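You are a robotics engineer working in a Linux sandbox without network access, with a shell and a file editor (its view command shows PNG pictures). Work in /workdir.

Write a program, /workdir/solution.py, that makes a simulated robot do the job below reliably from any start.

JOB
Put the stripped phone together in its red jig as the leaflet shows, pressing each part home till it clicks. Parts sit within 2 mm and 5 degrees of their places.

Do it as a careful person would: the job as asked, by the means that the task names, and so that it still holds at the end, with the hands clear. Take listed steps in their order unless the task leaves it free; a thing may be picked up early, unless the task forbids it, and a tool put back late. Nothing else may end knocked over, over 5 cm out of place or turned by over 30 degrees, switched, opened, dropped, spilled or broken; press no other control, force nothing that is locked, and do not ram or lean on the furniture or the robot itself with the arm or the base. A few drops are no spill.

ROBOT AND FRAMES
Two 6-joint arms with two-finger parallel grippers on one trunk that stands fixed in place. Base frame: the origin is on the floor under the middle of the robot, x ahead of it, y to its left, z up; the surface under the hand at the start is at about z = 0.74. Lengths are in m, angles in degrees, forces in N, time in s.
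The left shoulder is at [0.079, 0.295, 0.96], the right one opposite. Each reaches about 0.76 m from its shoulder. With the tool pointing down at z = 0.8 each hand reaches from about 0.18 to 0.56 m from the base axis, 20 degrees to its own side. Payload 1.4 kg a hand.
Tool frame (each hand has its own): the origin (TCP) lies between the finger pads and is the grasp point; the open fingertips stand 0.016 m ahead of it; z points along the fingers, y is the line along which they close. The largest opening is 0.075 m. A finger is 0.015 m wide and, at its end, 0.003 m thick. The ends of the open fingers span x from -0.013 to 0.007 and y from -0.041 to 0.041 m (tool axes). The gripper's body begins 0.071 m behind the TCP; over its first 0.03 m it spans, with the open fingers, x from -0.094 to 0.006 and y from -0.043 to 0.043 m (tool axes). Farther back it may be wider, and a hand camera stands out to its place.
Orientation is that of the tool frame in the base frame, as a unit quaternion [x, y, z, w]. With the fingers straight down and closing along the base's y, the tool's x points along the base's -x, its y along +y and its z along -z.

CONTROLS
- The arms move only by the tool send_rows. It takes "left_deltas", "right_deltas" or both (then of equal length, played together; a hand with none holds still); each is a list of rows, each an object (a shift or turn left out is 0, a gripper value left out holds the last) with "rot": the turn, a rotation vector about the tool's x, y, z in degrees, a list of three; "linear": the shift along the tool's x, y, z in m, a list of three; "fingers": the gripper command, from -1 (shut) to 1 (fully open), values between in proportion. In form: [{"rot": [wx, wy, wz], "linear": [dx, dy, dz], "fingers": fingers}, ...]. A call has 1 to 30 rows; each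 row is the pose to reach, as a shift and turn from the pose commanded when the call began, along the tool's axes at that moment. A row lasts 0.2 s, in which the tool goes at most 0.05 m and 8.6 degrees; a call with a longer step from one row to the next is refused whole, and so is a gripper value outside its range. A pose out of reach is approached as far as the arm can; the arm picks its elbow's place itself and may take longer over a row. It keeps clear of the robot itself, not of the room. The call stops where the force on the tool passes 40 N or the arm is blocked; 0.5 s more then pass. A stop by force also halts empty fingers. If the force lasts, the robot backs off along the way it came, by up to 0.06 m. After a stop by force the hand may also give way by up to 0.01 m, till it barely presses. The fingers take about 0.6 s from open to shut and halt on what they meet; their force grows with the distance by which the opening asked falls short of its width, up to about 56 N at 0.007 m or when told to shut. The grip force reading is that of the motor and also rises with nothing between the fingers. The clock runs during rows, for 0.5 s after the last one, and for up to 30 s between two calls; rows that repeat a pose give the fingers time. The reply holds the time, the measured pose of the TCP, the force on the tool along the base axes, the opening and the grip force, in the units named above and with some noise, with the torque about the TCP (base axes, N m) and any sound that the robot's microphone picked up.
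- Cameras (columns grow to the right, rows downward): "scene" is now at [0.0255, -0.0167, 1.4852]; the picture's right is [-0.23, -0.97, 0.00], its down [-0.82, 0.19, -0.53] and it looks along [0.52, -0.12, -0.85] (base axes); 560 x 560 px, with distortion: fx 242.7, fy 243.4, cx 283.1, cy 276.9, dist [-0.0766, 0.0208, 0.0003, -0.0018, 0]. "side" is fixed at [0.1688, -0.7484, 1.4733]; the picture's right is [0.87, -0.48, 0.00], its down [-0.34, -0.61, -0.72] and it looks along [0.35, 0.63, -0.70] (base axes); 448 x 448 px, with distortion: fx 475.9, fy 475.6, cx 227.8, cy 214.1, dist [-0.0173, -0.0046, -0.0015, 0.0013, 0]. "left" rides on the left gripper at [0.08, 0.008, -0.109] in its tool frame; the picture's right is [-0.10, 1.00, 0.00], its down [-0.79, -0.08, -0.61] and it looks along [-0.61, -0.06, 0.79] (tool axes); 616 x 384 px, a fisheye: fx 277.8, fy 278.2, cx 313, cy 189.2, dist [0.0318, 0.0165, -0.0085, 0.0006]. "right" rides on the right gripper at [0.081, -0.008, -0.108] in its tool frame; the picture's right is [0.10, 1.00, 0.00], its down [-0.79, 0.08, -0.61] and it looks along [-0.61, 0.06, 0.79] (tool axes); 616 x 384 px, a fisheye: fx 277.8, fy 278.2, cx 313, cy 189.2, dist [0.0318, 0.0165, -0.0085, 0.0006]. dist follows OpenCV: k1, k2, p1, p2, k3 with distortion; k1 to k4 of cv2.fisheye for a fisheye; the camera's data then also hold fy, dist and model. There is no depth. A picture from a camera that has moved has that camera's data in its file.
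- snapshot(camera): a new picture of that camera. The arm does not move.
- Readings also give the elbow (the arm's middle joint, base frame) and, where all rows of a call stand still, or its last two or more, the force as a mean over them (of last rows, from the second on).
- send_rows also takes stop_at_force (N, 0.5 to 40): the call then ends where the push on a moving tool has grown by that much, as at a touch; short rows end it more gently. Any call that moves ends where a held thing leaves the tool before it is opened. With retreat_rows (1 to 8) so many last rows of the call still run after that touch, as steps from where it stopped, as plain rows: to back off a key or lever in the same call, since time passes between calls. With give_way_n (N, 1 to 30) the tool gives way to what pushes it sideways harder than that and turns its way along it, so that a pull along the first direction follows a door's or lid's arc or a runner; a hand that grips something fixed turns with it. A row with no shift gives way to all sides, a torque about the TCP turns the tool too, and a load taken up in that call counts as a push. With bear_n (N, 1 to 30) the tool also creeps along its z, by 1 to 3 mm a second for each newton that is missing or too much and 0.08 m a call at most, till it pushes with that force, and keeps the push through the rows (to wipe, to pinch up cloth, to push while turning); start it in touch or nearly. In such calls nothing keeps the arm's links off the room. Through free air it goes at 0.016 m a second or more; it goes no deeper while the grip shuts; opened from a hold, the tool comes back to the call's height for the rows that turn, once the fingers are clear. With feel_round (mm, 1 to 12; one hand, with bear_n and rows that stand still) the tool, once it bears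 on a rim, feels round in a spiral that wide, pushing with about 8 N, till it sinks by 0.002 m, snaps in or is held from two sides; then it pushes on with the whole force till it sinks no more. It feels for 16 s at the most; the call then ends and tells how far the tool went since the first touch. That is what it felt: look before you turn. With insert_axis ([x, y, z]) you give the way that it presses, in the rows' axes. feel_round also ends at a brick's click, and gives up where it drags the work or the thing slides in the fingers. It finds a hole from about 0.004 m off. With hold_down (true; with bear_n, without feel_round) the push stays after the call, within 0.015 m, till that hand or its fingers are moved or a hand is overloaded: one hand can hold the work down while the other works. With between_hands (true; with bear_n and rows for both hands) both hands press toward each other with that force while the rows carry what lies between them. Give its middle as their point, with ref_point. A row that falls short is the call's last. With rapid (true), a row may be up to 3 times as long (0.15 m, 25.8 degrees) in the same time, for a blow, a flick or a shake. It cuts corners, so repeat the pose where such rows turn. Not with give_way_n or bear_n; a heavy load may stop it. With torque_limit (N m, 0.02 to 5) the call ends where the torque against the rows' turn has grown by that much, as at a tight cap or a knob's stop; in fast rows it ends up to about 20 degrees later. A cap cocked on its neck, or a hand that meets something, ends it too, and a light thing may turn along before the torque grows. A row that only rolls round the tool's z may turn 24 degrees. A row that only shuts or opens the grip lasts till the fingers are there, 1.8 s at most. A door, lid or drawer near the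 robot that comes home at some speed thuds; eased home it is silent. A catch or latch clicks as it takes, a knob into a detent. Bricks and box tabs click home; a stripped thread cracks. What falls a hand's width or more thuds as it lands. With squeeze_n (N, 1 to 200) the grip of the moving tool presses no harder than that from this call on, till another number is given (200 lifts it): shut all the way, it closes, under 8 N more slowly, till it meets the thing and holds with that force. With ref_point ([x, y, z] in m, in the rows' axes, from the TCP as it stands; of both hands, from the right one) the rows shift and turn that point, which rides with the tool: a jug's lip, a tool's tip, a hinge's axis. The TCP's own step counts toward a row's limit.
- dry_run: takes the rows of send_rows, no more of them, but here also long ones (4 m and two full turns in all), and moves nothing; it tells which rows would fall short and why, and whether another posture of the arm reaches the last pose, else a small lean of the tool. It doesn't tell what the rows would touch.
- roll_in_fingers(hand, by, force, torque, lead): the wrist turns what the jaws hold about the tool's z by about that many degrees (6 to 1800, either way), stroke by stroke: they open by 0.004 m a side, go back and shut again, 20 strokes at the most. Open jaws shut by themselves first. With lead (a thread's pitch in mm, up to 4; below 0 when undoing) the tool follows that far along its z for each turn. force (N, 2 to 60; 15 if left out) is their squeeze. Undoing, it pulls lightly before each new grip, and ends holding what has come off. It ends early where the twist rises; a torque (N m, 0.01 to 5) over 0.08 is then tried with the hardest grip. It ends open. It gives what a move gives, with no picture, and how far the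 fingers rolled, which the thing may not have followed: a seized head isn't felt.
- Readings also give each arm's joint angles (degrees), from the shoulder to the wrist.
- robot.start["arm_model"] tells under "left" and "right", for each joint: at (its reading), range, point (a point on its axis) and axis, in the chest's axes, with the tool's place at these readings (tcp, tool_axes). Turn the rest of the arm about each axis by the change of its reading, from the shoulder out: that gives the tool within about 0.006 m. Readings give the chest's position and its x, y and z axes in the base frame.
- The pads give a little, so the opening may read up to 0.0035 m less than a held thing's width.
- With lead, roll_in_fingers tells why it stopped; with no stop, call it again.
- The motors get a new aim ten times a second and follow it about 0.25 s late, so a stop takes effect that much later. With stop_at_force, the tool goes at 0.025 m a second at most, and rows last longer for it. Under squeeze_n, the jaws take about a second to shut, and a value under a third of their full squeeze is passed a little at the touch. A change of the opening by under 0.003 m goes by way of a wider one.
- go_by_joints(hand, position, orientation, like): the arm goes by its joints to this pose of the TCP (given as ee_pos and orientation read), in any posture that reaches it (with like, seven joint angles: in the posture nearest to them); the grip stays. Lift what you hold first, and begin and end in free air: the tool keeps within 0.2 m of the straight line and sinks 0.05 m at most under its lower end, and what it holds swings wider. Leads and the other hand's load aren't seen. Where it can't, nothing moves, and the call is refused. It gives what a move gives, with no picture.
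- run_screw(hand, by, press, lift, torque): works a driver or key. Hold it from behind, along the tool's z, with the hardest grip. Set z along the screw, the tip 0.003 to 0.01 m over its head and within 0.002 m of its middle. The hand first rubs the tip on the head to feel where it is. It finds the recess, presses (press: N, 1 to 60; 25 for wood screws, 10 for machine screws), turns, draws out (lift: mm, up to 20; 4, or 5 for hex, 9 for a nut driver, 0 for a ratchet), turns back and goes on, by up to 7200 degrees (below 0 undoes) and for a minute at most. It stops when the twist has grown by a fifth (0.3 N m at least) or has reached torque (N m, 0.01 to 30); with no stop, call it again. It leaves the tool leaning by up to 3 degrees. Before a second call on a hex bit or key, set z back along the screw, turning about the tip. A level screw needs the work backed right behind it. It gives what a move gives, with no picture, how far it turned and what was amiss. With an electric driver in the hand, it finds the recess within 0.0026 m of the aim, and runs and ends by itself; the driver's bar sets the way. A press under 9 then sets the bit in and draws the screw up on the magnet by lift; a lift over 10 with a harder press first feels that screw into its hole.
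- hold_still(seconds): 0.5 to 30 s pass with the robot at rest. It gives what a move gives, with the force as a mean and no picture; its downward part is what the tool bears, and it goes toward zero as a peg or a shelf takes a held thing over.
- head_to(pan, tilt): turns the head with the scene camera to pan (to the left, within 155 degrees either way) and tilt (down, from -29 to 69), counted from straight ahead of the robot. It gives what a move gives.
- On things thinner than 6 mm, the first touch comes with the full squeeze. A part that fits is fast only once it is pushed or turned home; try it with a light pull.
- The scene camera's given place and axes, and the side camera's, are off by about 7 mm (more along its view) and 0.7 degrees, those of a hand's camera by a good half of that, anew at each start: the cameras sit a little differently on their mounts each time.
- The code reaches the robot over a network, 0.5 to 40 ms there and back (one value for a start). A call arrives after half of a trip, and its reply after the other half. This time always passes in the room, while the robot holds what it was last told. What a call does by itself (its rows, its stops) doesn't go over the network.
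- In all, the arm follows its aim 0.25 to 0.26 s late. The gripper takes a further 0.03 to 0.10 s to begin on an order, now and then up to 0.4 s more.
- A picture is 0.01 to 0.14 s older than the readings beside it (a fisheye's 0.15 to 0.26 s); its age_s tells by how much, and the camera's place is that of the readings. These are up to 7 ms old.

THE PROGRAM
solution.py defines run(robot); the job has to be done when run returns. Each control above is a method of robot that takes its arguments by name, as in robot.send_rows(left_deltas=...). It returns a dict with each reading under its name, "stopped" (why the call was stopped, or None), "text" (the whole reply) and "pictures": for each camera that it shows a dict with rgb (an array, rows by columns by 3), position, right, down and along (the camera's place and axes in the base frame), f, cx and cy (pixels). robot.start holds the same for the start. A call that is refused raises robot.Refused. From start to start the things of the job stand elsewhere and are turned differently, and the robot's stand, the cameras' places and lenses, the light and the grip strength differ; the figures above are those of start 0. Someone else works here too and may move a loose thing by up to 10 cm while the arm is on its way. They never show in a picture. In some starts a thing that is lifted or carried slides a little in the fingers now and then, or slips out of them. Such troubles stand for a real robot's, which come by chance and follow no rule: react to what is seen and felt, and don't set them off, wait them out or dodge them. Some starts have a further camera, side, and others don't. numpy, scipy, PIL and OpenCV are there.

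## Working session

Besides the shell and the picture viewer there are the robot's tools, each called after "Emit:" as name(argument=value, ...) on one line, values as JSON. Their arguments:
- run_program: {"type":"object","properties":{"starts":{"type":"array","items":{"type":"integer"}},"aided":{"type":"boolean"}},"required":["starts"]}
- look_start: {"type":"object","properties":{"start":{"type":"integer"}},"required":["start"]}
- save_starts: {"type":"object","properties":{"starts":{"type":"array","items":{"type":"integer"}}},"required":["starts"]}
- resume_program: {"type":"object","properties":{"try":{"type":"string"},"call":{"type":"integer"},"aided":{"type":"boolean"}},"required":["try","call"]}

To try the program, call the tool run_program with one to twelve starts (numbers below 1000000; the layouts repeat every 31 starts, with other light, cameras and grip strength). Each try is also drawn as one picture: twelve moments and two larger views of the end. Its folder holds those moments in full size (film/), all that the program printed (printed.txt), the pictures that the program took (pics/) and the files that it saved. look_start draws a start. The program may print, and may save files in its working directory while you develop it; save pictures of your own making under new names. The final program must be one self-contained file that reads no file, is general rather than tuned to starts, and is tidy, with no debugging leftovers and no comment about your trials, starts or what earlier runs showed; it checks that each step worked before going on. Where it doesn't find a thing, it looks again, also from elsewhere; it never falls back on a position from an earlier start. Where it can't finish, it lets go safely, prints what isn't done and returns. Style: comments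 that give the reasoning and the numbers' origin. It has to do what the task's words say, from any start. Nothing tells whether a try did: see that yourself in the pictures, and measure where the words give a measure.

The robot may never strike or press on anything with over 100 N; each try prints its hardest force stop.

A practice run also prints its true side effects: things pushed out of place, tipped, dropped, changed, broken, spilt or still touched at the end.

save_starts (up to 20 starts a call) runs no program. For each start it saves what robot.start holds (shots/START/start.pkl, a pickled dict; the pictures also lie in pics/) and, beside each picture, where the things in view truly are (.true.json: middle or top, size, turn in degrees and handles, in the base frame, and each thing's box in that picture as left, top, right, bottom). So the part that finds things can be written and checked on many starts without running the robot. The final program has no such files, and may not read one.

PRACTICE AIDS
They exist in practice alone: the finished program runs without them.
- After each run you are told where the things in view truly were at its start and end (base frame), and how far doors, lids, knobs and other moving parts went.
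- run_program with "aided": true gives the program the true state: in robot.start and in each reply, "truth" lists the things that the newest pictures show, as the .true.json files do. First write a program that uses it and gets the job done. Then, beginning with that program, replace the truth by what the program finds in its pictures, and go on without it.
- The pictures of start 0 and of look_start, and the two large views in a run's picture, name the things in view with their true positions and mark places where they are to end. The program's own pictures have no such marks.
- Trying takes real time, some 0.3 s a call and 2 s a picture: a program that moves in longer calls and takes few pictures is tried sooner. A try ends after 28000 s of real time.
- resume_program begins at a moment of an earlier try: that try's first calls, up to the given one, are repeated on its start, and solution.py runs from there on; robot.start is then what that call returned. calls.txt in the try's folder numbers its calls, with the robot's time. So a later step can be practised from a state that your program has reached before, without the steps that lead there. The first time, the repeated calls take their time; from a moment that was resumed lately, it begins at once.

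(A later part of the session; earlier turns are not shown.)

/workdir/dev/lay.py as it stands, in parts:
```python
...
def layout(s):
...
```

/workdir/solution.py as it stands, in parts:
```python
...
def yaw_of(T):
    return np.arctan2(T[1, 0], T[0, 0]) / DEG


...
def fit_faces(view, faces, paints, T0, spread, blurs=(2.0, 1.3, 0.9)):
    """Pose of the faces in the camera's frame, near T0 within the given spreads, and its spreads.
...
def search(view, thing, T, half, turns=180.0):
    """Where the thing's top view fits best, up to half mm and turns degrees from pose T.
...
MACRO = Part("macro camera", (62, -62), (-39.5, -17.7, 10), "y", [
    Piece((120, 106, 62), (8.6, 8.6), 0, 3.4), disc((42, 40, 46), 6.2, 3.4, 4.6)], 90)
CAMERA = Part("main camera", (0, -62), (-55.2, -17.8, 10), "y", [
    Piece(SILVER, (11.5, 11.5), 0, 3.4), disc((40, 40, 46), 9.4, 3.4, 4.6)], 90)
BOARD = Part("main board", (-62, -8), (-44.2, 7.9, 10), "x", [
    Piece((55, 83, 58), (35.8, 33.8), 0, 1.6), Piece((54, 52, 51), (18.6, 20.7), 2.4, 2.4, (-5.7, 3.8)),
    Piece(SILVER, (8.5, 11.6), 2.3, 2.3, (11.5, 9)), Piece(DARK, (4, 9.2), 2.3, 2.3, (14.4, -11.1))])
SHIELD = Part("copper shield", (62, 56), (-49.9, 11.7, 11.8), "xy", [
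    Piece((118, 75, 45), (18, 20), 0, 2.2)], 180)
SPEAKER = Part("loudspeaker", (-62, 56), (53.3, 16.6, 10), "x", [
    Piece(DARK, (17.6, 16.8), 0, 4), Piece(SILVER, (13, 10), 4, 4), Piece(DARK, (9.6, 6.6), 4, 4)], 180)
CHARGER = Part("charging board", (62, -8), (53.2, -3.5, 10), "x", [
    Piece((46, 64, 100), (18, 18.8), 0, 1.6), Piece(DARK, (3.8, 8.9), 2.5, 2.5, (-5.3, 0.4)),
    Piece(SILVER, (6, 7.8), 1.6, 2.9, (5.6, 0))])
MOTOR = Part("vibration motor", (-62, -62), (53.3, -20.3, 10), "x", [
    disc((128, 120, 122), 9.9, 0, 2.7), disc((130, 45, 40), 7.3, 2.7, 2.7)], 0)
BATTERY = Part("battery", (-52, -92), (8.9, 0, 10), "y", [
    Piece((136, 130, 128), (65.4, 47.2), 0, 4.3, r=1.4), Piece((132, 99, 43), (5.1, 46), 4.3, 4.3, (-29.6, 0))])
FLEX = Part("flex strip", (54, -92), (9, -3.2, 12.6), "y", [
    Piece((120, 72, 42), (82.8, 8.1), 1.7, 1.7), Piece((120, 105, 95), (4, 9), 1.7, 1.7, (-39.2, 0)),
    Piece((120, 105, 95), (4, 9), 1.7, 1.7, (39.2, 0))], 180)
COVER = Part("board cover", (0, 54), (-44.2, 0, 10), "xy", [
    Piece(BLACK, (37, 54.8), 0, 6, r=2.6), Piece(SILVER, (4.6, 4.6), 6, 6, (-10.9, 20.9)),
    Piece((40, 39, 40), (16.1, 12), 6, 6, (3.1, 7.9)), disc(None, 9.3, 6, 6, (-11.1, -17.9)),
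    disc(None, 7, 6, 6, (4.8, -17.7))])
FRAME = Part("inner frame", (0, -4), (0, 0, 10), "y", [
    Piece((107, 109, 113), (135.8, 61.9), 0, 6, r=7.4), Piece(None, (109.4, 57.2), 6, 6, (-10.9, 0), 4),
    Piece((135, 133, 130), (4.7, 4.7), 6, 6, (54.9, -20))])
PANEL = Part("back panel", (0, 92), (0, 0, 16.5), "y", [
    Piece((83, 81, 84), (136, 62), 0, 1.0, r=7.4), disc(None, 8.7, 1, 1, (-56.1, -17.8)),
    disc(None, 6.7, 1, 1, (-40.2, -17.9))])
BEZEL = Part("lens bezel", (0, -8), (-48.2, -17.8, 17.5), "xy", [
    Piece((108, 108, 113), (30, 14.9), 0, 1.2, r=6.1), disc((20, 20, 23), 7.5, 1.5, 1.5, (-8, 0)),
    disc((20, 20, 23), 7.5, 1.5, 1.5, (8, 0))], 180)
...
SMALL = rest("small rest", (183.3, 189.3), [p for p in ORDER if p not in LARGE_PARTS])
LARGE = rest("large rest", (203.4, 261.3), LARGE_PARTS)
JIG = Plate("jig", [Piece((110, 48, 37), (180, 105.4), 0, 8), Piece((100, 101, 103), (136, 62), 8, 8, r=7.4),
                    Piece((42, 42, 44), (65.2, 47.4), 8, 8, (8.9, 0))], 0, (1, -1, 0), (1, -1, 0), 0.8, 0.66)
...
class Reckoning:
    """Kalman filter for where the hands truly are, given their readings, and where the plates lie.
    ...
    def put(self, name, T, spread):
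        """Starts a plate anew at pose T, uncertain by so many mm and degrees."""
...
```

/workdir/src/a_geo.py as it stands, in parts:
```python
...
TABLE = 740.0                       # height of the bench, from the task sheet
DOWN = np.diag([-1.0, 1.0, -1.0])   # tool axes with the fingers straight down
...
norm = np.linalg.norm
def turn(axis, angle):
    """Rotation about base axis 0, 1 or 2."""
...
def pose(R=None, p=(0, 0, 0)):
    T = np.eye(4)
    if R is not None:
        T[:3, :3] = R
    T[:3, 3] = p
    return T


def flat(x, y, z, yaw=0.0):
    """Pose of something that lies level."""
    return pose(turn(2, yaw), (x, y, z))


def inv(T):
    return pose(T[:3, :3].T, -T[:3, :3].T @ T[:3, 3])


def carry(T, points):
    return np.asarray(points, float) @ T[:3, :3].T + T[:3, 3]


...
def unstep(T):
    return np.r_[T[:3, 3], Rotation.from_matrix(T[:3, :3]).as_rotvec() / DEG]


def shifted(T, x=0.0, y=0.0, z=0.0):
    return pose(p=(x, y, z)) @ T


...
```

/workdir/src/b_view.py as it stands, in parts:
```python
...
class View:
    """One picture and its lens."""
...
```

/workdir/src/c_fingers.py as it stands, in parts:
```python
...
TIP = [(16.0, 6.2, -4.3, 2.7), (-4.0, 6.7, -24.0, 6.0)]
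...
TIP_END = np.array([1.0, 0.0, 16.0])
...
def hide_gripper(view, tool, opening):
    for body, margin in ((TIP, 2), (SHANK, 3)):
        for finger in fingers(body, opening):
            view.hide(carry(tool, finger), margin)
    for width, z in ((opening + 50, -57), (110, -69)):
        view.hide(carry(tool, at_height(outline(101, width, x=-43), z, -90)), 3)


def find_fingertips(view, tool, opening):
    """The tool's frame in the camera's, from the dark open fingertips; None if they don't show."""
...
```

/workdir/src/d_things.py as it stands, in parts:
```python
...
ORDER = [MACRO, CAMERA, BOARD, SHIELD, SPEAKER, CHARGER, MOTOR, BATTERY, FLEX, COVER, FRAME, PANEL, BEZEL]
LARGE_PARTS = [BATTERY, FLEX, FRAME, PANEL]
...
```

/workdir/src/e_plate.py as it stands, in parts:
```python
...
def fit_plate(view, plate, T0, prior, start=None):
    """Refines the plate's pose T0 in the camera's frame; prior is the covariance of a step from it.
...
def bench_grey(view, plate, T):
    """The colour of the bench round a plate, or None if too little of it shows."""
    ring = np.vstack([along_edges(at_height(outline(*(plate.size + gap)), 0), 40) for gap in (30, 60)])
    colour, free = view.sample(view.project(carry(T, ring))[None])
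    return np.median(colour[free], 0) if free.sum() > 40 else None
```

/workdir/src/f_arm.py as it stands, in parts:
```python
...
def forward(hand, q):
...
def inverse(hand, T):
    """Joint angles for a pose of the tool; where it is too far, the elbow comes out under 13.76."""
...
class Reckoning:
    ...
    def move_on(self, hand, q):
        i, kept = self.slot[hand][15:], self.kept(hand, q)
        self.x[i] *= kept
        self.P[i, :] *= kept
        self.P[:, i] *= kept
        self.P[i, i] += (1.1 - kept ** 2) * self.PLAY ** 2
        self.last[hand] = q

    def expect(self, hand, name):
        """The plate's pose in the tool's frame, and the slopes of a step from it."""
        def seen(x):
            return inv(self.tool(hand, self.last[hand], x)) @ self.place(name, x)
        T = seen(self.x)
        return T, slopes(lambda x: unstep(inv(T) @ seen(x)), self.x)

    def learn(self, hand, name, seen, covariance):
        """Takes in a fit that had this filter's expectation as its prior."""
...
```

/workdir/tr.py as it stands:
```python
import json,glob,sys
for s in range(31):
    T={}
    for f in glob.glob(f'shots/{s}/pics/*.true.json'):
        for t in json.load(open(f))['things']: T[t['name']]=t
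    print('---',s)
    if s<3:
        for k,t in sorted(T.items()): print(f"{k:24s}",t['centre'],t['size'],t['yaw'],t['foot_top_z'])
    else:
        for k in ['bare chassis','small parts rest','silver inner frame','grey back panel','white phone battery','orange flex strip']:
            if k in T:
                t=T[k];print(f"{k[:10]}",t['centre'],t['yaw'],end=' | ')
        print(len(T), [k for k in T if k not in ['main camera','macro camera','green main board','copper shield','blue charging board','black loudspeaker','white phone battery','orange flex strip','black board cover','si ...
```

Emit:
run_program(starts=[0], aided=true)

```text
start 0: the program ran to its end; ended at 110 s after 97 calls; force stops 0; side effects: none; picture: runs/011_start0/film.png
truly, at the start (base frame, m): main camera middle [0.437, 0.115, 0.755], turned -92.0 degrees; macro camera middle [0.435, 0.053, 0.755], turned -92.0 degrees; green main board middle [0.493, 0.175, 0.755], turned -92.0 degrees; copper shield middle [0.553, 0.049, 0.754], turned -92.0 degrees; blue charging board middle [0.489, 0.051, 0.754], turned -92.0 degrees; black loudspeaker middle [0.557, 0.173, 0.755], turned -92.0 degrees; white phone battery middle [0.424, -0.37, 0.755], turned -83.0 degrees; orange flex strip middle [0.436, -0.475, 0.754], turned -83.0 degrees; black board cover middle [0.553, 0.111, 0.756], turned -92.0 degrees; silver inner frame middle [0.517, -0.411, 0.756], turned -83.0 degrees; grey back panel middle [0.612, -0.4, 0.754], turned -83.0 degrees; twin lens bezel middle [0.491, 0.113, 0.754], turned -92.0 degrees; small parts rest middle [0.499, 0.113, 0.746], turned -92.0 degrees; bare chassis middle [0.478, -0.14, 0.75], turned -90.0 degrees; orange plug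 middle [0.379, 0.523, 0.745], turned -90.0 degrees
truly, at the end (base frame, m): main camera middle [0.437, 0.115, 0.755], turned -92.0 degrees; macro camera middle [0.435, 0.053, 0.755], turned -92.0 degrees; green main board middle [0.493, 0.175, 0.755], turned -92.0 degrees; copper shield middle [0.553, 0.049, 0.754], turned -92.0 degrees; blue charging board middle [0.489, 0.051, 0.754], turned -92.0 degrees; black loudspeaker middle [0.557, 0.173, 0.755], turned -92.0 degrees; white phone battery middle [0.424, -0.37, 0.755], turned -83.0 degrees; orange flex strip middle [0.436, -0.475, 0.754], turned -83.0 degrees; black board cover middle [0.553, 0.111, 0.756], turned -92.0 degrees; silver inner frame middle [0.517, -0.411, 0.756], turned -83.0 degrees; grey back panel middle [0.612, -0.4, 0.754], turned -83.0 degrees; twin lens bezel middle [0.491, 0.113, 0.754], turned -92.0 degrees; bare chassis middle [0.478, -0.14, 0.75], turned -90.0 degrees; large parts rest middle [0.521, -0.411, 0.746], turned -83.0 degrees; small parts rest middle [0.499, 0.113, 0.746], turned -92.0 degrees; phone leaflet middle [0.804, -0.171, 0.873], turned -87.0 degrees
.    0.05] left [-0.1  -0.37  0.25  0.35 -0.05 -0.01] [-1.43  0.18 -1.57]
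  first [0.54 0.47 0.52 0.79 0.57 0.66] [ 1.42 -2.58  6.07]
     inc [0.33 0.28 0.31 0.48 0.34 0.4 ] moved [0.28 0.09 0.42 0.62 0.39 0.62] left [0.27 0.38 0.11 0.17 0.17 0.04] [ 1.39 -1.17  3.36]
     inc [0.16 0.23 0.06 0.1  0.1  0.02] moved [0.28 0.38 0.18 0.02 0.19 0.17] left [-0.01  0.   -0.08  0.15 -0.01 -0.13] [-1.04 -0.17 -0.13]
     inc [0.   0.   0.   0.09 0.   0.  ] moved [-0.04  0.21 -0.17 -0.07 -0.03 -0.04] left [ 0.03 -0.21  0.09  0.22  0.02 -0.09] [-0.97 -0.37 -1.03]
     inc [0.02 0.   0.05 0.13 0.01 0.  ] moved [-0.01 -0.   -0.02  0.09  0.04 -0.01] left [ 0.03 -0.21  0.11  0.13 -0.01 -0.08] [-0.44 -0.37 -1.03]
     inc [0.02 0.   0.07 0.08 0.   0.  ] moved [ 0.   -0.02  0.06  0.04 -0.    0.  ] left [ 0.03 -0.18  0.05  0.08 -0.01 -0.08] [-0.54 -0.37 -1.13]
  first [0.47 0.8  0.07 0.42 0.35 0.56] [ 1.54 -2.58  6.56]
     inc [0.28 0.48 0.04 0.25 0.21 0.34] moved [0.25 0.16 0.22 0.47 0.14 0.59] left [ 0.22  0.64 -0.16 -0.05  0.21 -0.03] [ 1.47 -0.6   4.16]
     inc [0.13 0.38 0.   0.   0.12 0.  ] moved [ 0.08  1.23 -0.32 -0.43  0.05  0.07] left [ 0.14 -0.59  0.16  0.38  0.16 -0.11] [-2.18 -1.23 -3.41]
     inc [0.09 0.   0.1  0.23 0.1  0.  ] moved [ 0.06 -0.03 -0.03  0.19 -0.04  0.06] left [ 0.08 -0.56  0.19  0.19  0.2  -0.17] [-1.31 -0.3  -3.22]
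     inc [0.05 0.   0.11 0.11 0.12 0.  ] moved [ 0.03 -0.   -0.02  0.09  0.04 -0.08] left [ 0.05 -0.56  0.21  0.1   0.16 -0.08] [-0.88 -0.1  -3.22]
     inc [0.03 0.   0.13 0.06 0.1  0.  ] moved [ 0.02  0.08 -0.14 -0.07 -0.    0.02] left [ 0.04 -0.63  0.35  0.17  0.16 -0.1 ] [-0.68  0.1  -3.22]
  first [0.62 0.56 0.9  0.91 0.66 0.67] [ 3.13 -2.4   8.22]
     inc [0.37 0.33 0.54 0.55 0.4  0.4 ] moved [0.48 0.5  0.27 0.35 0.59 0.47] left [0.15 0.06 0.63 0.57 0.07 0.2 ] [ 1.27 -0.69  3.12]
     inc [0.09 0.03 0.38 0.34 0.04 0.12] moved [0.07 0.19 0.25 0.44 0.   0.07] left [ 0.08 -0.13  0.38  0.13  0.07  0.13] [ 1.17 -0.09  0.52]
     inc [0.05 0.   0.23 0.08 0.04 0.08] moved [0.02 0.03 0.9  0.39 0.18 0.37] left [ 0.05 -0.16 -0.52 -0.26 -0.11 -0.24] [-1.76 -1.18 -3.27]
     inc [0.03 0.   0.   0.   0.   0.  ] moved [ 0.02  0.04 -0.1  -0.06 -0.    0.02] left [ 0.03 -0.2  -0.42 -0.21 -0.11 -0.26] [-1.66 -0.98 -3.17]
     inc [0.02 0.   0.   0.   0.   0.  ] moved [-0.01  0.06 -0.11 -0.05  0.   -0.01] left [ 0.04 -0.26 -0.32 -0.15 -0.11 -0.25] [-1.46 -0.98 -3.17]
real time 100 {'go_by_joints': (1, 1), 'send_rows': (96, 98)} clock 110.5
```

```bash
cd /workdir; head -75 runs/011_start0/printed.txt | cut -c1-170
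```

```text
read 853
gain 1 1 0.4
  first [0.34 0.27 0.64 0.59 0.28 0.41] [ 2.06 -1.49  4.83]
     inc [0.34 0.27 0.64 0.59 0.28 0.41] moved [0.26 0.08 1.54 1.11 0.08 0.26] left [ 0.07  0.2  -0.9  -0.52  0.2   0.15] [-1.86 -0.66 -2.06]
     inc [0.07 0.2  0.   0.   0.2  0.15] moved [ 0.05  0.39 -0.3  -0.3   0.47  0.51] left [ 0.03 -0.19 -0.6  -0.21 -0.27 -0.36] [-2.33 -1.61 -3.76]
     inc [0.03 0.   0.   0.   0.   0.  ] moved [ 0.03  0.03 -0.06  0.08  0.04  0.03] left [-0.   -0.23 -0.53 -0.29 -0.31 -0.39] [-1.8  -1.31 -3.86]
     inc [0. 0. 0. 0. 0. 0.] moved [-0.02  0.11 -0.16 -0.16 -0.04 -0.02] left [ 0.02 -0.34 -0.37 -0.13 -0.27 -0.37] [-1.93 -1.41 -3.96]
     inc [0.02 0.   0.   0.   0.   0.  ] moved [ 0.01  0.01 -0.02 -0.01 -0.    0.01] left [ 0.01 -0.35 -0.35 -0.12 -0.27 -0.38] [-1.93 -1.31 -3.96]
  first [0.26 0.7  0.3  0.52 0.4  0.45] [ 1.45 -0.65  6.78]
     inc [0.26 0.7  0.3  0.52 0.4  0.45] moved [0.21 0.61 0.54 0.58 0.66 0.67] left [ 0.04  0.09 -0.24 -0.06 -0.26 -0.22] [-0.34 -1.17 -0.32]
     inc [0.04 0.09 0.   0.   0.   0.  ] moved [-0.02  0.03  0.64  0.45 -0.07 -0.02] left [ 0.06  0.06 -0.88 -0.51 -0.19 -0.2 ] [-1.81 -1.57 -3.12]
     inc [0.06 0.06 0.   0.   0.   0.  ] moved [ 0.01  0.46 -0.16 -0.17 -0.03  0.01] left [ 0.05 -0.4  -0.72 -0.34 -0.15 -0.21] [-3.04 -1.8  -5.81]
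     inc [0.05 0.   0.   0.   0.   0.  ] moved [-0.    0.03 -0.05 -0.03  0.   -0.  ] left [ 0.06 -0.43 -0.67 -0.32 -0.15 -0.21] [-2.94 -1.8  -5.81]
     inc [0.06 0.   0.   0.   0.   0.  ] moved [ 0.05  0.21 -0.26 -0.05 -0.    0.05] left [ 0.01 -0.63 -0.41 -0.27 -0.15 -0.26] [-2.54 -1.2  -6.41]
  first [0.38 0.35 0.18 0.44 0.33 0.64] [ 0.6  -2.36  3.68]
     inc [0.38 0.35 0.18 0.44 0.33 0.64] moved [0.29 0.76 0.05 0.28 0.2  0.63] left [ 0.09 -0.41  0.13  0.17  0.13  0.01] [-1.03 -0.65 -2.41]
     inc [0.09 0.   0.13 0.17 0.13 0.01] moved [0.15 0.11 0.55 0.71 0.25 0.04] left [-0.06 -0.52 -0.42 -0.54 -0.12 -0.03] [-1.29 -0.32 -5.82]
     inc [0. 0. 0. 0. 0. 0.] moved [ 0.   -0.02  0.07  0.04  0.    0.  ] left [-0.06 -0.5  -0.49 -0.58 -0.12 -0.03] [-1.39 -0.32 -5.92]
     inc [0. 0. 0. 0. 0. 0.] moved [ 0.   -0.03  0.05  0.03  0.    0.  ] left [-0.07 -0.47 -0.54 -0.61 -0.12 -0.04] [-1.49 -0.32 -5.92]
     inc [0. 0. 0. 0. 0. 0.] moved [ 0.  0.  0. -0.  0.  0.] left [-0.07 -0.47 -0.54 -0.61 -0.12 -0.04] [-1.49 -0.32 -5.92]
  first [0.37 0.46 0.29 0.48 0.41 0.24] [ 1.24 -1.38  4.92]
     inc [0.37 0.46 0.29 0.48 0.41 0.24] moved [0.17 0.47 0.2  0.49 0.18 0.05] left [ 0.2  -0.    0.09 -0.02  0.23  0.19] [ 0.81 -0.75  0.32]
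     inc [0.2  0.   0.09 0.   0.23 0.19] moved [0.39 0.12 0.78 0.21 0.61 0.4 ] left [-0.19 -0.12 -0.69 -0.23 -0.38 -0.21] [-3.02 -0.57 -3.57]
     inc [0. 0. 0. 0. 0. 0.] moved [-0.04  0.14 -0.15  0.03 -0.11 -0.05] left [-0.15 -0.26 -0.54 -0.26 -0.28 -0.17] [-2.52 -0.44 -4.07]
     inc [0. 0. 0. 0. 0. 0.] moved [ 0.01  0.01 -0.02 -0.01 -0.    0.01] left [-0.16 -0.27 -0.53 -0.25 -0.28 -0.18] [-2.52 -0.34 -4.07]
     inc [0. 0. 0. 0. 0. 0.] moved [ 0.01  0.01 -0.02 -0.01  0.   -0.1 ] left [-0.17 -0.28 -0.51 -0.24 -0.28 -0.07] [-2.52 -0.34 -4.07]
gain 0.7 2 0.4
  first [0.54 0.42 0.88 0.62 0.46 0.45] [ 3.87 -2.02  6.86]
     inc [0.38 0.29 0.62 0.43 0.32 0.31] moved [0.46 0.62 0.54 0.33 0.34 0.45] left [ 0.09 -0.2   0.34  0.29  0.12 -0.  ] [ 0.08 -0.28 -0.03]
     inc [0.06 0.   0.24 0.2  0.08 0.  ] moved [-0.02  0.16  0.52  0.1  -0.07 -0.02] left [ 0.11 -0.36 -0.18  0.19  0.19  0.02] [-2.58 -1.12 -3.12]
     inc [0.08 0.   0.   0.13 0.13 0.01] moved [ 0.08 -0.13  0.39  0.74  0.4   0.08] left [ 0.03 -0.23 -0.57 -0.55 -0.21 -0.06] [-0.92 -1.18 -4.23]
     inc [0.02 0.   0.   0.   0.   0.  ] moved [-0.02  0.16 -0.17 -0.23 -0.07 -0.02] left [ 0.05 -0.39 -0.41 -0.33 -0.14 -0.05] [-1.48 -1.28 -4.62]
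     inc [0.03 0.   0.   0.   0.   0.  ] moved [ 0.06 -0.1   0.35  0.25  0.    0.06] left [-0.01 -0.29 -0.75 -0.57 -0.14 -0.1 ] [-2.08 -0.98 -5.32]
  first [0.38 0.64 0.   0.13 0.4  0.44] [ 1.73 -1.55  4.95]
     inc [0.27 0.45 0.   0.09 0.28 0.31] moved [0.22 0.86 0.05 0.08 0.34 0.33] left [ 0.16 -0.22 -0.05  0.04  0.06  0.11] [-0.66 -1.41 -1.73]
     inc [0.11 0.   0.   0.03 0.04 0.08] moved [ 0.1   0.05 -0.05 -0.11 -0.04  0.1 ] left [ 0.06 -0.27 -0.    0.15  0.1   0.01] [-1.3  -0.61 -1.83]
     inc [0.04 0.   0.   0.11 0.07 0.01] moved [ 0.    0.07 -0.11 -0.04 -0.    0.  ] left [ 0.06 -0.34  0.11  0.19  0.1   0.01] [-1.1  -0.51 -1.93]
     inc [0.04 0.   0.08 0.14 0.07 0.01] moved [ 0.01  0.01 -0.02 -0.01 -0.    0.01] left [ 0.05 -0.35  0.13  0.2   0.1  -0.  ] [-1.1  -0.41 -1.93]
     inc [0.03 0.   0.09 0.14 0.07 0.  ] moved [ 0.   -0.09  0.14  0.16  0.04  0.  ] left [ 0.04 -0.26 -0.01  0.04  0.06 -0.01] [-0.86 -0.41 -1.93]
  first [0.53 0.22 0.36 0.27 0.45 0.38] [ 2.2  -2.4   3.22]
     inc [0.37 0.15 0.25 0.19 0.32 0.27] moved [0.47 0.24 0.13 0.09 0.51 0.35] left [ 0.07 -0.02  0.23  0.19 -0.06  0.03] [ 0.56 -0.56  0.82]
     inc [0.05 0.   0.16 0.13 0.   0.02] moved [ 0.18  0.09  0.51  0.25 -0.    0.18] left [-0.12 -0.11 -0.28 -0.06 -0.06 -0.15] [-1.73  0.31 -1.88]
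     inc [0. 0. 0. 0. 0. 0.] moved [-0.01  0.12 -0.18 -0.17 -0.04 -0.01] left [-0.11 -0.23 -0.1   0.11 -0.02 -0.14] [-1.87  0.31 -1.97]
     inc [0.   0.   0.   0.08 0.   0.  ] moved [ 0.03  0.01 -0.01 -0.04  0.11  0.03] left [-0.14 -0.24 -0.09  0.15 -0.13 -0.17] [-1.97  0.17 -1.97]
     inc [0.   0.   0.   0.11 0.   0.  ] moved [-0.01 -0.1   0.21  0.11  0.   -0.01] left [-0.12 -0.14 -0.29  0.04 -0.13 -0.16] [-2.27 -0.03 -2.07]
  first [0.34 0.3  0.44 0.48 0.18 0.06] [ 1.69 -1.63  4.19]
     inc [0.24 0.21 0.31 0.34 0.13 0.04] moved [ 0.08  0.14  0.63  0.45 -0.11 -0.04] left [ 0.26  0.16 -0.19  0.04  0.29  0.1 ] [-0.3  -1.33  0.59]
     inc [0.18 0.11 0.   0.03 0.2  0.07] moved [ 0.26 -0.01  0.22 -0.    0.29  0.04] left [-0.    0.16 -0.41  0.04  0.    0.07] [-1.84 -0.63 -0.2 ]
     inc [0.   0.11 0.   0.03 0.   0.05] moved [ 0.06  0.31 -0.12  0.04  0.07  0.06] left [-0.06 -0.14 -0.29 -0.   -0.07  0.  ] [-1.97 -0.36 -2.1 ]
     inc [0. 0. 0. 0. 0. 0.] moved [ 0.01 -0.02  0.04  0.02  0.   -0.1 ] left [-0.08 -0.12 -0.33 -0.02 -0.07  0.1 ] [-2.07 -0.37 -2.1 ]
     inc [0.   0.   0.   0.   0.   0.07] moved [ 0.06 -0.    0.03  0.03 -0.    0.06] left [-0.14 -0.12 -0.36 -0.04 -0.07  0.04] [-2.27  0.13 -2.2 ]
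gain 1 3 0.4
  first [ 0.52  0.96 -0.7  -0.13  0.4   0.52] [ 0.53 -3.15  4.57]
     inc [0.52 0.96 0.   0.   0.4  0.52] moved [ 0.58  1.3  -0.36 -0.29  0.44  0.46] left [-0.06 -0.34 -0.34  0.16 -0.04  0.06] [-3.45 -0.88 -3.61]
     inc [0.   0.   0.   0.16 0.   0.06] moved [0.05 0.13 0.19 0.07 0.04 0.05] left [-0.11 -0.48 -0.53  0.09 -0.08  0.  ] [-4.62 -0.91 -5.3 ]
     inc [0.   0.   0.   0.09 0.   0.  ] moved [-0.08  0.17 -0.25  0.06 -0.07 -0.08] left [-0.03 -0.64 -0.28  0.02 -0.    0.09] [-3.39 -0.98 -5.71]
     inc [0.   0.   0.   0.02 0.   0.09] moved [ 0.06  0.02  0.01 -0.08 -0.04  0.4 ] left [-0.09 -0.66 -0.29  0.11  0.04 -0.32] [-4.02 -0.27 -5.8 ]
     inc [0.   0.   0.   0.11 0.04 0.  ] moved [ 0.01  0.02 -0.01  0.01 -0.    0.01] left [-0.1  -0.68 -0.28  0.1   0.04 -0.33] [-4.02 -0.17 -5.9 ]
  first [ 0.3   0.53 -0.16  0.04  0.4   0.14] [ 0.81 -0.91  3.49]
     inc [0.3  0.53 0.   0.04 0.4  0.14] moved [ 0.15  0.56  0.12 -0.01  0.26  0.15] left [ 0.14 -0.03 -0.28  0.04  0.14 -0.01] [-1.45 -1.14 -1.1 ]
     inc [0.14 0.   0.   0.04 0.14 0.  ] moved [ 0.02  0.18 -0.04 -0.11  0.04  0.02] left [ 0.13 -0.21 -0.24  0.16  0.1  -0.02] [-2.22 -1.37 -2.19]
     inc [0.13 0.   0.   0.16 0.1  0.  ] moved [ 0.27  0.11 -0.08  0.25  0.43  0.05] left [-0.15 -0.31 -0.16 -0.09 -0.33 -0.07] [-1.32 -0.27 -3.  ]
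     inc [0. 0. 0. 0. 0. 0.] moved [-0.    0.16 -0.25 -0.2  -0.03 -0.12] left [-0.15 -0.47  0.1   0.11 -0.29  0.04] [-1.35 -0.27 -3.1 ]
     inc [0.   0.   0.1  0.11 0.   0.04] moved [ 0.   -0.03  0.05  0.03 -0.    0.  ] left [-0.15 -0.44  0.04  0.09 -0.29  0.04] [-1.45 -0.27 -3.1 ]
  first [ 0.46  0.47 -0.14  0.32  0.46  0.28] [-0.07 -2.43  3.3 ]
     inc [0.46 0.47 0.   0.32 0.46 0.28] moved [0.44 0.31 0.06 0.59 0.43 0.33] left [ 0.02  0.16 -0.19 -0.27  0.03 -0.04] [0.62 0.17 0.3 ]
     inc [0.02 0.16 0.   0.   0.03 0.  ] moved [ 0.05  0.32 -0.03 -0.11  0.11 -0.06] left [-0.04 -0.16 -0.17 -0.17 -0.08  0.02] [-0.57 -0.2  -1.9 ]
     inc [0.   0.   0.   0.   0.   0.02] moved [ 0.04 -0.02  0.04  0.13  0.04  0.15] left [-0.07 -0.14 -0.21 -0.3  -0.12 -0.13] [-0.24  0.21 -2.  ]
     inc [0. 0. 0. 0. 0. 0.] moved [-0.01  0.12 -0.18 -0.17 -0.04 -0.01] left [-0.06 -0.25 -0.03 -0.13 -0.08 -0.12] [-0.37  0.21 -2.1 ]
     inc [0. 0. 0. 0. 0. 0.] moved [ 0.01 -0.01  0.05  0.04  0.   -0.1 ] left [-0.08 -0.24 -0.08 -0.16 -0.08 -0.02] [-0.47  0.2  -2.2 ]
  first [ 0.49  0.51 -0.16  0.17  0.42  0.56] [ 0.7  -2.81  3.4 ]
     inc [0.49 0.51 0.   0.17 0.42 0.56] moved [ 0.5   0.74 -0.04  0.16  0.55  0.5 ] left [-0.01 -0.23 -0.12  0.01 -0.13  0.06] [-1.19 -0.8  -2.19]
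     inc [0.   0.   0.   0.01 0.   0.06] moved [ 0.06 -0.01  0.02  0.01 -0.    0.06] left [-0.07 -0.23 -0.14  0.   -0.13  0.  ] [-1.39 -0.3  -2.19]
     inc [0. 0. 0. 0. 0. 0.] moved [-0.01 -0.03  0.08  0.05  0.   -0.01] left [-0.07 -0.19 -0.22 -0.05 -0.13  0.01] [-1.49 -0.4  -2.29]
     inc [0.   0.   0.   0.   0.   0.01] moved [ 0.01  0.01 -0.02 -0.01 -0.    0.01] left [-0.08 -0.2  -0.2  -0.04 -0.13 -0.  ] [-1.49 -0.3  -2.29]
```

```bash
cd /workdir; cat > src/g_hand.py <<'E'
# ---------------------------------------------------------------- moving a hand

class Setback(Exception):
    """A step didn't work; it may be tried again."""


def upright(heading, lean=0.0):
    """Tool axes: fingers down, camera behind the heading, tips leaning forward."""
    return turn(2, heading) @ turn(1, -lean) @ DOWN


def leeway(q):
    """Degrees left before a joint's stop, or before the arm is too straight to be steered."""
    return min(q[2] - 25, 140 - q[2], 84 - abs(q[3]), 84 - abs(q[4]), 114 - abs(q[5]))


class Hand:
    # Friction holds each joint until its aim is this far off (degrees, measured by slow steps).
    STICK = np.array([0.3, 1.3, 1.2, 0.9, 0.7, 0.7])
    # Every arrival ends with the joints turning slowly this way, as they do when the hand sinks.
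    # Friction and play are then the same each time, and the joints trail their aims by about LAG.
    WAY = np.array([1.0, 1.0, 1.0, -1.0, 1.0, 1.0])
    RUN_UP = np.array([0.5, 0.2, 0.9, 1.0, 1.1, 1.0])
    LAG = np.array([0.28, 0.77, 0.2, -0.15, 0.46, 0.38])

    def __init__(self, robot, name, reckoning):
        self.robot, self.name, self.reckoning = robot, name, reckoning
        self.take(robot.start)
        self.aim, self.lag, self.arrivals = self.read, self.LAG, 0
        view = View(robot.start["pictures"][name])
        self.in_camera = inv(view.told) @ self.read
        self.in_camera = find_fingertips(view, self.in_camera, self.opening)

    def take(self, reply):
        self.reply = reply
        self.read = pose(Rotation.from_quat(reply[self.name + "_orientation"]).as_matrix(),
                         1000 * np.array(reply[self.name + "_ee_pos"]))
        self.q = inverse(self.name, self.read)
        self.opening = 1000 * reply[self.name + "_grip_width"]
        self.force = np.array(reply[self.name + "_force"])

    def tool(self):
        return self.reckoning.tool(self.name, self.q)

    def camera(self):
        return self.tool() @ inv(self.in_camera)

    def joints(self, T):
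        return self.reckoning.joints(self.name, T)

    def reset(self, T):
        """Goes to a pose by the joints, after which the commanded pose is known exactly."""
        self.take(self.robot.go_by_joints(
            hand=self.name, position=list(T[:3, 3] / 1000),
            orientation=list(Rotation.from_matrix(T[:3, :3]).as_quat())))
        self.aim = T

    def send(self, path, opening=None, **how):
        """Plays one row for each set of joint angles."""
        for first in range(0, len(path), 30):
            rows = []
            for q in path[first:first + 30]:
                x = unstep(inv(self.aim) @ forward(self.name, q))
                rows.append({"linear": list(x[:3] / 1000), "rot": list(x[3:])})
                if opening is not None:
                    rows[-1]["fingers"] = float(np.clip(opening / 37.5 - 1, -1, 1))
            self.take(self.robot.send_rows(**{self.name + "_deltas": rows}, **how))
            self.aim = forward(self.name, q)
            if self.reply["stopped"] or "out of reach" in self.reply["text"]:
                self.aim = self.read
                raise Setback(f"the {self.name} arm stopped: {self.reply['stopped'] or 'out of reach'}")

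    def aimed(self):
        return inverse(self.name, self.aim)

    def grip(self, opening, rows=2, **how):
        self.send([self.aimed()] * rows, opening, **how)

    def rise(self, by, rows=3):
        """Rows that lift the hand straight up from where it is."""
        up = self.joints(shifted(self.tool(), z=by))
        up[2] = max(up[2], min(self.q[2], 25))
        up += 0.5 * self.STICK * np.clip(up - self.q, -1, 1)
        return list(np.linspace(self.aimed(), up, max(rows, int(by / 25) + 1) + 1)[1:])

    def swing(self, start, end):
        """Rows from one set of joint angles to another, eased, and never below the lower end."""
        def tip(q):
            return carry(self.reckoning.tool(self.name, q), TIP_END)
        far = max(norm(tip(end) - tip(start)) / 27, norm(end - start) / 5)
        n = int(np.ceil(max(far, 1.3 * np.sqrt(far))))
        path = []
        for t in 0.5 - 0.5 * np.cos(np.arange(1, n + 1) * np.pi / n):
            q = start + t * (end - start)
            for _ in range(2):
                low = tip(start)[2] + t * (tip(end)[2] - tip(start)[2]) - tip(q)[2]
                q[1] += low / (tip(q + np.eye(6)[1])[2] - tip(q)[2])
            path.append(q)
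        return path

    def travel(self, T, over=45.0, opening=None):
        """Goes to the true pose T, with the tips at least so high over the bench on the way."""
        def lacking(T):
            return TABLE + over - carry(T, TIP_END)[2]
        path = self.rise(lacking(self.tool())) if lacking(self.tool()) > 5 else []
        high = self.joints(shifted(T, z=max(lacking(T), 0)))
        path += self.swing(path[-1] if path else self.aimed(), high)
        if lacking(T) > 0:
            path += self.swing(high, self.joints(T))
        self.send(path + path[-1:], opening)

    def arrive(self, T, press=0.0, opening=None):
        """Comes down on the true pose T, always in the same way; press aims so many mm deeper."""
        q = self.joints(T)
        high = self.joints(shifted(T, z=6)) + self.lag - self.WAY * self.RUN_UP
        back = high - 2 * self.WAY * self.STICK
        path = self.swing(self.aimed(), back) if abs(back - self.aimed()).max() > 5 else [back]
        path += [back] + list(np.linspace(high - 0.6 * self.WAY * self.STICK, q + self.lag, 6))
        if press:
            path += list(np.linspace(path[-1], self.joints(shifted(T, z=-press)) + self.lag, 3)[1:])
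        self.send(path + path[-1:], opening)
        if not press:
            self.arrivals += 1
            self.lag = self.lag + np.clip(q - self.q, -1, 1) / min(self.arrivals + 1, 5)

    def look(self):
        """A picture without the gripper in it."""
        view = View(self.robot.snapshot(camera=self.name)["pictures"][self.name])
        hide_gripper(view, self.in_camera, self.opening)
        self.reckoning.move_on(self.name, self.q)
        return view

    def sight(self, view, plate):
        """Fits a plate in the picture and learns from it; says whether that worked."""
        T, H = self.reckoning.expect(self.name, plate.name)
        T, prior = self.in_camera @ T, H @ self.reckoning.P @ H.T
        fit = fit_plate(view, plate, T, prior)
        if fit is None:
            tries = [fit_plate(view, plate, T, prior, T @ flat(x, y, 0))
                     for x in (-16, 0, 16) for y in (-16, 0, 16) if x or y]
            fit = max(filter(None, tries), key=lambda f: f[2], default=None)
        if fit is not None:
            self.reckoning.learn(self.name, plate.name, inv(self.in_camera) @ fit[0], fit[1])
            grey = bench_grey(view, plate, fit[0])
            view.grey = view.grey if grey is None else grey
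        return fit is not None


# ---------------------------------------------------------------- grips

class Grip:
    """A way to hold a level part: heading in its frame, lean, and a shift along the heading."""

    def __init__(self, part, heading, lean, along=0.0):
        self.part, self.heading, self.lean, self.along = part, heading, lean, along
        self.width = part.size[1 if heading % 180 == 0 else 0]

    def at(self, T, height=0.0):
        """The tool's pose with the tips' lowest corner so high over the underside of the part at T."""
        R = upright(0, self.lean)
        # Leaning, the tips touch a thin part only near their lower corner.
        middle = R @ (TIP_END + (np.clip(self.lean / 4, -4, 4), 0, 0))
        lowest = min((R @ (x, 0, TIP_END[2]))[2] for x in TIP[0][1:3])
        return T @ flat(0, 0, 0, self.heading) @ pose(R, (self.along - middle[0], 0, height - lowest))

    def __repr__(self):
        return f"Grip({self.heading}, {self.lean}, {self.along})"


def grips(part, across):
    """All grips that close across the given axes of a part."""
    for heading in [h for axis in across for h in {"y": (0, 180), "x": (90, -90)}[axis]]:
        spare = part.size[0 if heading % 180 == 0 else 1] / 2 - 12
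        for along in [a for a in (0, -10, 10, -20, 20, -30, 30) if a == 0 or abs(a) <= spare]:
            for lean in range(-24, 37, 4):
                yield Grip(part, heading, lean, along)
E
cat > dev/reach.py <<'E'
exec(open('/workdir/dev/L.py').read())
sys.path.insert(0,'dev'); import lay
def best(hand,part,across,Ts):
    out=[]
    for g in grips(part,across):
        m=min(leeway(inverse(hand,g.at(T,h))) for T in Ts for h in (0,25))
        out.append((min(m,10)-abs(g.lean)*.15-abs(g.along)*.1,m,g))
    return max(out,key=lambda o:o[0])[1:]
for s in range(31):
    L,_=lay.layout(s)
    if L['jig'] is None or L['large'] is None: print(s,'?',L); continue
    S=flat(*L['small'][0]*1e3,740,L['small'][1]); G=flat(*L['large'][0]*1e3,740,L['large'][1]); J=flat(*L['jig']*1e3,740,-90)
    r=[]
    for p in ORDER:
        if p in LARGE_PARTS:
            a=best('right',p,p.across,[G@p.slot]); b=best('right',p,p.across,[J@p.seat]); c=best('right',p,p.across,[J@p.seat,G@p.slot])
            r.append('%s %d/%d/%d'%(p.name[:3],a[0],b[0],c[0]))
        else:
            a=best('left',p,'xy',[S@p.slot]); b=best('right',p,p.across,[J@p.seat])
            if min(a[0],b[0])<8 or max(abs(a[1].lean),abs(b[1].lean))>24: r.append('%s L%d(%d) R%d(%d)'%(p.name[:7],a[0],a[1].lean,b[0],b[1].lean))
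    print(s,J[:2,3],S[:2,3].round(),L['small'][1],G[:2,3].round(),L['large'][1],' | '.join(r))
E
python3 dev/reach.py
```

```text
0 [ 478. -140.] [499. 113.] -92.0 [ 521. -411.] -83.0 bat 37/29/12 | fle 32/29/9 | inn 22/28/10 | bac -12/27/-12
1 [478. -90.] [430. 172.] -111.0 [ 472. -315.] -102.0 bat 10/23/23 | fle 17/24/18 | inn 20/22/22 | bac 19/21/15
2 ? {'small': (array([0.54, 0.08]), np.float64(-57.0)), 'large': (array([ 0.5 , -0.48]), np.float64(-111.0)), 'jig': None}
3 [478. -90.] [517. 194.] -120.0 [ 517. -346.] -100.0 bat 17/23/23 | fle 33/24/24 | inn 25/22/22 | bac -26/21/-26
4 [ 478. -140.] [460. 102.] -60.0 [ 412. -392.] -81.0 bat 9/29/9 | fle 25/29/9 | inn 35/28/10 | bac 27/27/10
5 ? {'small': (array([0.53, 0.19]), np.float64(-126.0)), 'large': (array([ 0.47, -0.36]), np.float64(-77.0)), 'jig': None}
6 [478. -90.] [530. 151.] -77.0 [ 506. -336.] -98.0 copper  L22(28) R14(4) | bat 18/23/23 | fle 30/24/24 | inn 26/22/22 | bac -17/21/-17
7 [ 528. -140.] [526. 135.] -94.0 [ 466. -402.] -85.0 bat 21/11/11 | fle 37/11/11 | inn 34/10/10 | bac 10/10/10
8 [ 478. -140.] [513. 112.] -89.0 [ 483. -390.] -64.0 bat 29/29/9 | fle 32/29/9 | inn 29/28/10 | bac 17/27/7
9 [ 478. -240.] [493. -13.] -79.0 [ 485. -495.] -114.0 copper  L-12(-24) R23(0) | chargin L16(28) R29(0) | bat 23/23/23 | fle 38/23/23 | board c L16(28) R26(0) | inn 27/21/21 | bac -35/21/-35
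10 [ 478. -140.] [429.  89.] -94.0 [ 468. -392.] -77.0 bat 22/29/9 | fle 39/29/9 | inn 33/28/10 | bac 10/27/10
11 [ 478. -140.] [459. 148.] -108.0 [ 485. -388.] -92.0 bat 24/29/22 | fle 34/29/10 | inn 32/28/20 | bac 10/27/10
12 [ 478. -140.] [519.  90.] -119.0 [ 525. -422.] -123.0 bat 32/29/29 | fle 15/29/29 | inn 10/28/21 | bac -21/27/-21
13 ? {'small': (array([0.47, 0.17]), np.float64(-55.0)), 'large': (array([ 0.49, -0.36]), np.float64(-68.0)), 'jig': None}
14 [ 578. -140.] [505.  70.] -74.0 [ 578. -396.] -116.0 copper  L15(32) R17(24) | bat 25/10/9 | fle 18/10/10 | inn 13/12/12 | bac -63/11/-63
15 [ 478. -190.] [503.  61.] -124.0 [ 533. -462.] -64.0 bat 33/16/16 | fle 9/16/9 | inn 14/15/13 | bac 10/15/2
16 [478. -40.] [519. 207.] -96.0 [ 480. -300.] -63.0 bat 22/15/7 | fle 38/16/6 | inn 33/13/3 | bac 9/11/6
17 [ 578. -140.] [517.  70.] -69.0 [ 557. -377.] -112.0 copper  L11(36) R17(24) | bat 30/10/9 | fle 21/10/10 | inn 15/12/12 | bac -49/11/-49
18 ? {'small': (array([0.44, 0.15]), np.float64(-103.0)), 'large': (array([ 0.56, -0.34]), np.float64(-85.0)), 'jig': None}
19 [ 478. -140.] [454.  98.] -59.0 [ 555. -380.] -81.0 bat 37/29/15 | fle 28/29/9 | inn 14/28/10 | bac -37/27/-37
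20 [ 528. -140.] [496. 133.] -112.0 [ 605. -350.] -88.0 bat 30/11/11 | fle 24/11/11 | inn -17/10/-17 | bac -99/10/-99
21 ? {'small': (array([0.47, 0.18]), np.float64(-88.0)), 'large': (array([ 0.5 , -0.37]), np.float64(-77.0)), 'jig': None}
22 [ 478. -140.] [498. 105.] -86.0 [ 510. -375.] -105.0 bat 16/29/29 | fle 31/29/29 | inn 24/28/28 | bac -23/27/-23
23 [ 478. -140.] [472. 149.] -125.0 [ 418. -395.] -79.0 bat 9/29/9 | fle 28/29/9 | inn 38/28/10 | bac 26/27/10
24 [ 478. -190.] [433.  93.] -78.0 [ 473. -448.] -93.0 bat 26/16/16 | fle 39/16/16 | inn 31/15/15 | bac 11/15/11
25 ? {'small': (array([0.52, 0.09]), np.float64(-60.0)), 'large': (array([ 0.67, -0.4 ]), np.float64(-99.0)), 'jig': None}
26 [528. -90.] [501. 141.] -82.0 [ 483. -372.] -111.0 bat 34/11/11 | fle 20/13/13 | inn 18/14/14 | bac 14/13/10
27 [ 478. -190.] [532.  68.] -103.0 [ 493. -422.] -107.0 copper  L24(32) R19(0) | bat 21/16/16 | fle 32/16/16 | inn 28/15/15 | bac -20/15/-20
28 [ 478. -140.] [414. 135.] -83.0 [ 515. -428.] -67.0 bat 39/29/9 | fle 24/29/9 | inn 19/28/10 | bac 15/27/2
29 [ 478. -140.] [440. 109.] -112.0 [ 427. -358.] -91.0 bat 10/29/10 | fle 16/29/9 | inn 34/28/22 | bac 26/27/23
30 [ 478. -140.] [579. 125.] -110.0 [ 437. -422.] -64.0 copper  L21(32) R12(0) | loudspe L18(32) R22(0) | bat 21/29/9 | fle 36/29/9 | board c L24(32) R17(0) | inn 35/28/10 | bac 20/27/10
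```

```bash
cd /workdir; cat > src/h_job.py <<'E'
# ---------------------------------------------------------------- the job

PARK = {"left": pose(upright(0), (330, 280, 860)), "right": pose(upright(0), (330, -300, 860))}
SQUEEZE = 20.0


def level(T, z=None):
    return flat(T[0, 3], T[1, 3], T[2, 3] if z is None else z, yaw_of(T))


class Job:
    def __init__(self, robot):
        self.robot, self.reckoning = robot, Reckoning()
        self.left, self.right = (Hand(robot, name, self.reckoning) for name in ("left", "right"))
        self.grey = {}

    def place(self, plate):
        return self.reckoning.place(plate.name)

    def look(self, hand):
        view = hand.look()
        view.grey = self.grey.get(hand.name, view.grey)
        tip = carry(hand.tool(), TIP_END)
        view.plates = []
        for plate in sorted((JIG, SMALL, LARGE), key=lambda p: norm(self.place(p)[:3, 3] - tip)):
            if norm(self.place(plate)[:3, 3] - tip) < plate.radius + 120 and hand.sight(view, plate):
                view.plates.append(plate)
        self.grey[hand.name] = view.grey
        note("look", hand.name, [p.name for p in view.plates], "innov", carry(hand.tool(), TIP_END) - tip)
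        return view

    def locate(self, hand, view, part, P, half=12, turns=20):
        camera = hand.camera()
        T, score = search(view, part, inv(camera) @ P, half, turns)
        T, spread = fit_faces(view, part.faces, part.paints, T, [2, 2, 0.1, 0.2, 0.2, 4])
        found = level(camera @ T, P[2, 3])
        note("locate", part.name, round(score, 2), unstep(inv(P) @ found)[[0, 1, 5]], spread[[0, 1, 5]])
        return found

    def choose(self, hand, part, across, poses):
        def worth(grip):
            room = min(leeway(inverse(hand.name, grip.at(T, h))) for T in poses for h in (0, 25))
            return min(room, 14) - 0.15 * abs(grip.lean) - 0.1 * abs(grip.along)
        return max(grips(part, across), key=worth)

    def pick(self, hand, grip, P, height):
        part = grip.part
        hand.travel(grip.at(P, 22), opening=min(75, grip.width + 16))
        P = self.locate(hand, self.look(hand), part, P)
        for _ in range(4):
            T = grip.at(P, height)
            hand.arrive(T, press=4 if P[2, 3] < TABLE + 1 else 0)
            miss = unstep(inv(T) @ hand.tool())
            note("pick miss", miss, hand.force)
            if norm(miss[:2]) < 2 and abs(miss[2]) < 1.5:
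                break
        P = self.locate(hand, self.look(hand), part, P, 4, 6)
        note("before closing", unstep(inv(grip.at(P, height)) @ hand.tool()))
        hand.grip(0, 6, squeeze_n=SQUEEZE)
        note("closed", hand.opening, hand.reply[hand.name + "_grasp_force"])
        held = inv(hand.tool()) @ P
        held[1, 3] = 0
        hand.send(hand.rise(25))
        return held

    def in_hand(self, hand, view, part, held):
        T, score = search(view, part, hand.in_camera @ held, 4, 8)
        T, spread = fit_faces(view, part.faces, part.paints, T, [2, 2, 0.4, 2, 2, 3])
        found = inv(hand.in_camera) @ T
        note("in hand", round(score, 2), unstep(inv(held) @ found), spread, hand.opening)
        return found
E
cat > dev/e4.py <<'E'
NAMES={MACRO:'macro camera',CAMERA:'main camera',BOARD:'green main board',SHIELD:'copper shield',SPEAKER:'black loudspeaker',CHARGER:'blue charging board',MOTOR:'vibration motor',BATTERY:'white phone battery',FLEX:'orange flex strip',COVER:'black board cover',FRAME:'silver inner frame',PANEL:'grey back panel',BEZEL:'twin lens bezel'}
def tr(robot,part):
    t=robot.truth.get(NAMES[part]); print('      TRUTH',t and (t['centre'],t['yaw'],t['tilt'],t['foot_top_z']))
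def main(robot):
    job=Job(robot); K=job.reckoning; L,R=job.left,job.right
    K.put('jig',flat(478,-140,740,-90),(6,1.5)); K.put('small rest',flat(499,113,740,-92),(6,1.5)); K.put('large rest',flat(521,-411,740,-83),(6,1.5))
    L.reset(PARK['left']); R.reset(PARK['right'])
    for part in ORDER[:3]:
        print('=====',part.name); robot.tag=part.name
        P=job.place(SMALL)@part.slot; S=job.place(JIG)@part.seat
        gl=job.choose(L,part,'xy',[P]); gr=job.choose(R,part,part.across,[S]); print(gl,gr)
        held=job.pick(L,gl,P,-1.5)
        spot=max((flat(340,-20,740,y) for y in range(-180,180,10)),key=lambda T:min(leeway(inverse('left',gl.at(T))),leeway(inverse('right',gr.at(T)))))
        L.travel(gl.at(spot,20)); v=job.look(L); held=job.in_hand(L,v,part,held)
        L.arrive(gl.at(spot,0),press=4); note('down',carry(L.tool(),TIP_END),L.force)
        v=job.look(L); tr(robot,part)
        L.grip(gl.width+14,3); P=level(L.tool()@held,740); L.send(L.rise(25))
        P=job.locate(L,job.look(L),part,P); tr(robot,part); print(P[:3,3],yaw_of(P))
        L.travel(pose(upright(0),(380,170,830)))
        held=job.pick(R,gr,P,0)
        R.travel(gr.at(S,14))
        v=job.look(R); held=job.in_hand(R,v,part,held); tr(robot,part)
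        for k in range(8):
            S=job.place(JIG)@part.seat; T=shifted(S,z=1.5)@inv(held)
            R.arrive(T); e=unstep(inv(S)@R.tool()@held); note('seat miss',e,R.force)
            if norm(e[:2])<1 and e[2]<2.5: break
        v=job.look(R); held=job.in_hand(R,v,part,held); S=job.place(JIG)@part.seat; note('seen miss',unstep(inv(S)@R.tool()@held)); tr(robot,part)
        R.grip(gr.width+8,3); v=job.look(R); job.locate(R,v,part,S,4,10); tr(robot,part)
        R.send(R.rise(16)); v=job.look(R); job.locate(R,v,part,S,4,10); tr(robot,part)
        R.grip(0,4); R.arrive(gr.at(S,part.height),press=3); note('touch',unstep(inv(gr.at(S,part.height))@R.tool()),R.force)
        for f in (4,8,14,20):
            R.send([R.aimed()]*6,bear_n=f); note('bear',f,unstep(inv(gr.at(S,part.height))@R.tool()),R.force)
        R.reset(gr.at(S,25))
        R.grip(40); v=job.look(R); job.locate(R,v,part,S,4,10); tr(robot,part)
        R.travel(pose(upright(0),(380,-230,830)))
E
cat >> dev/wrap.py <<'E'
def note(*a): print('  ',*a)
E
cat src/*.py dev/wrap.py dev/e4.py > solution.py
```

```text
(no output)
```

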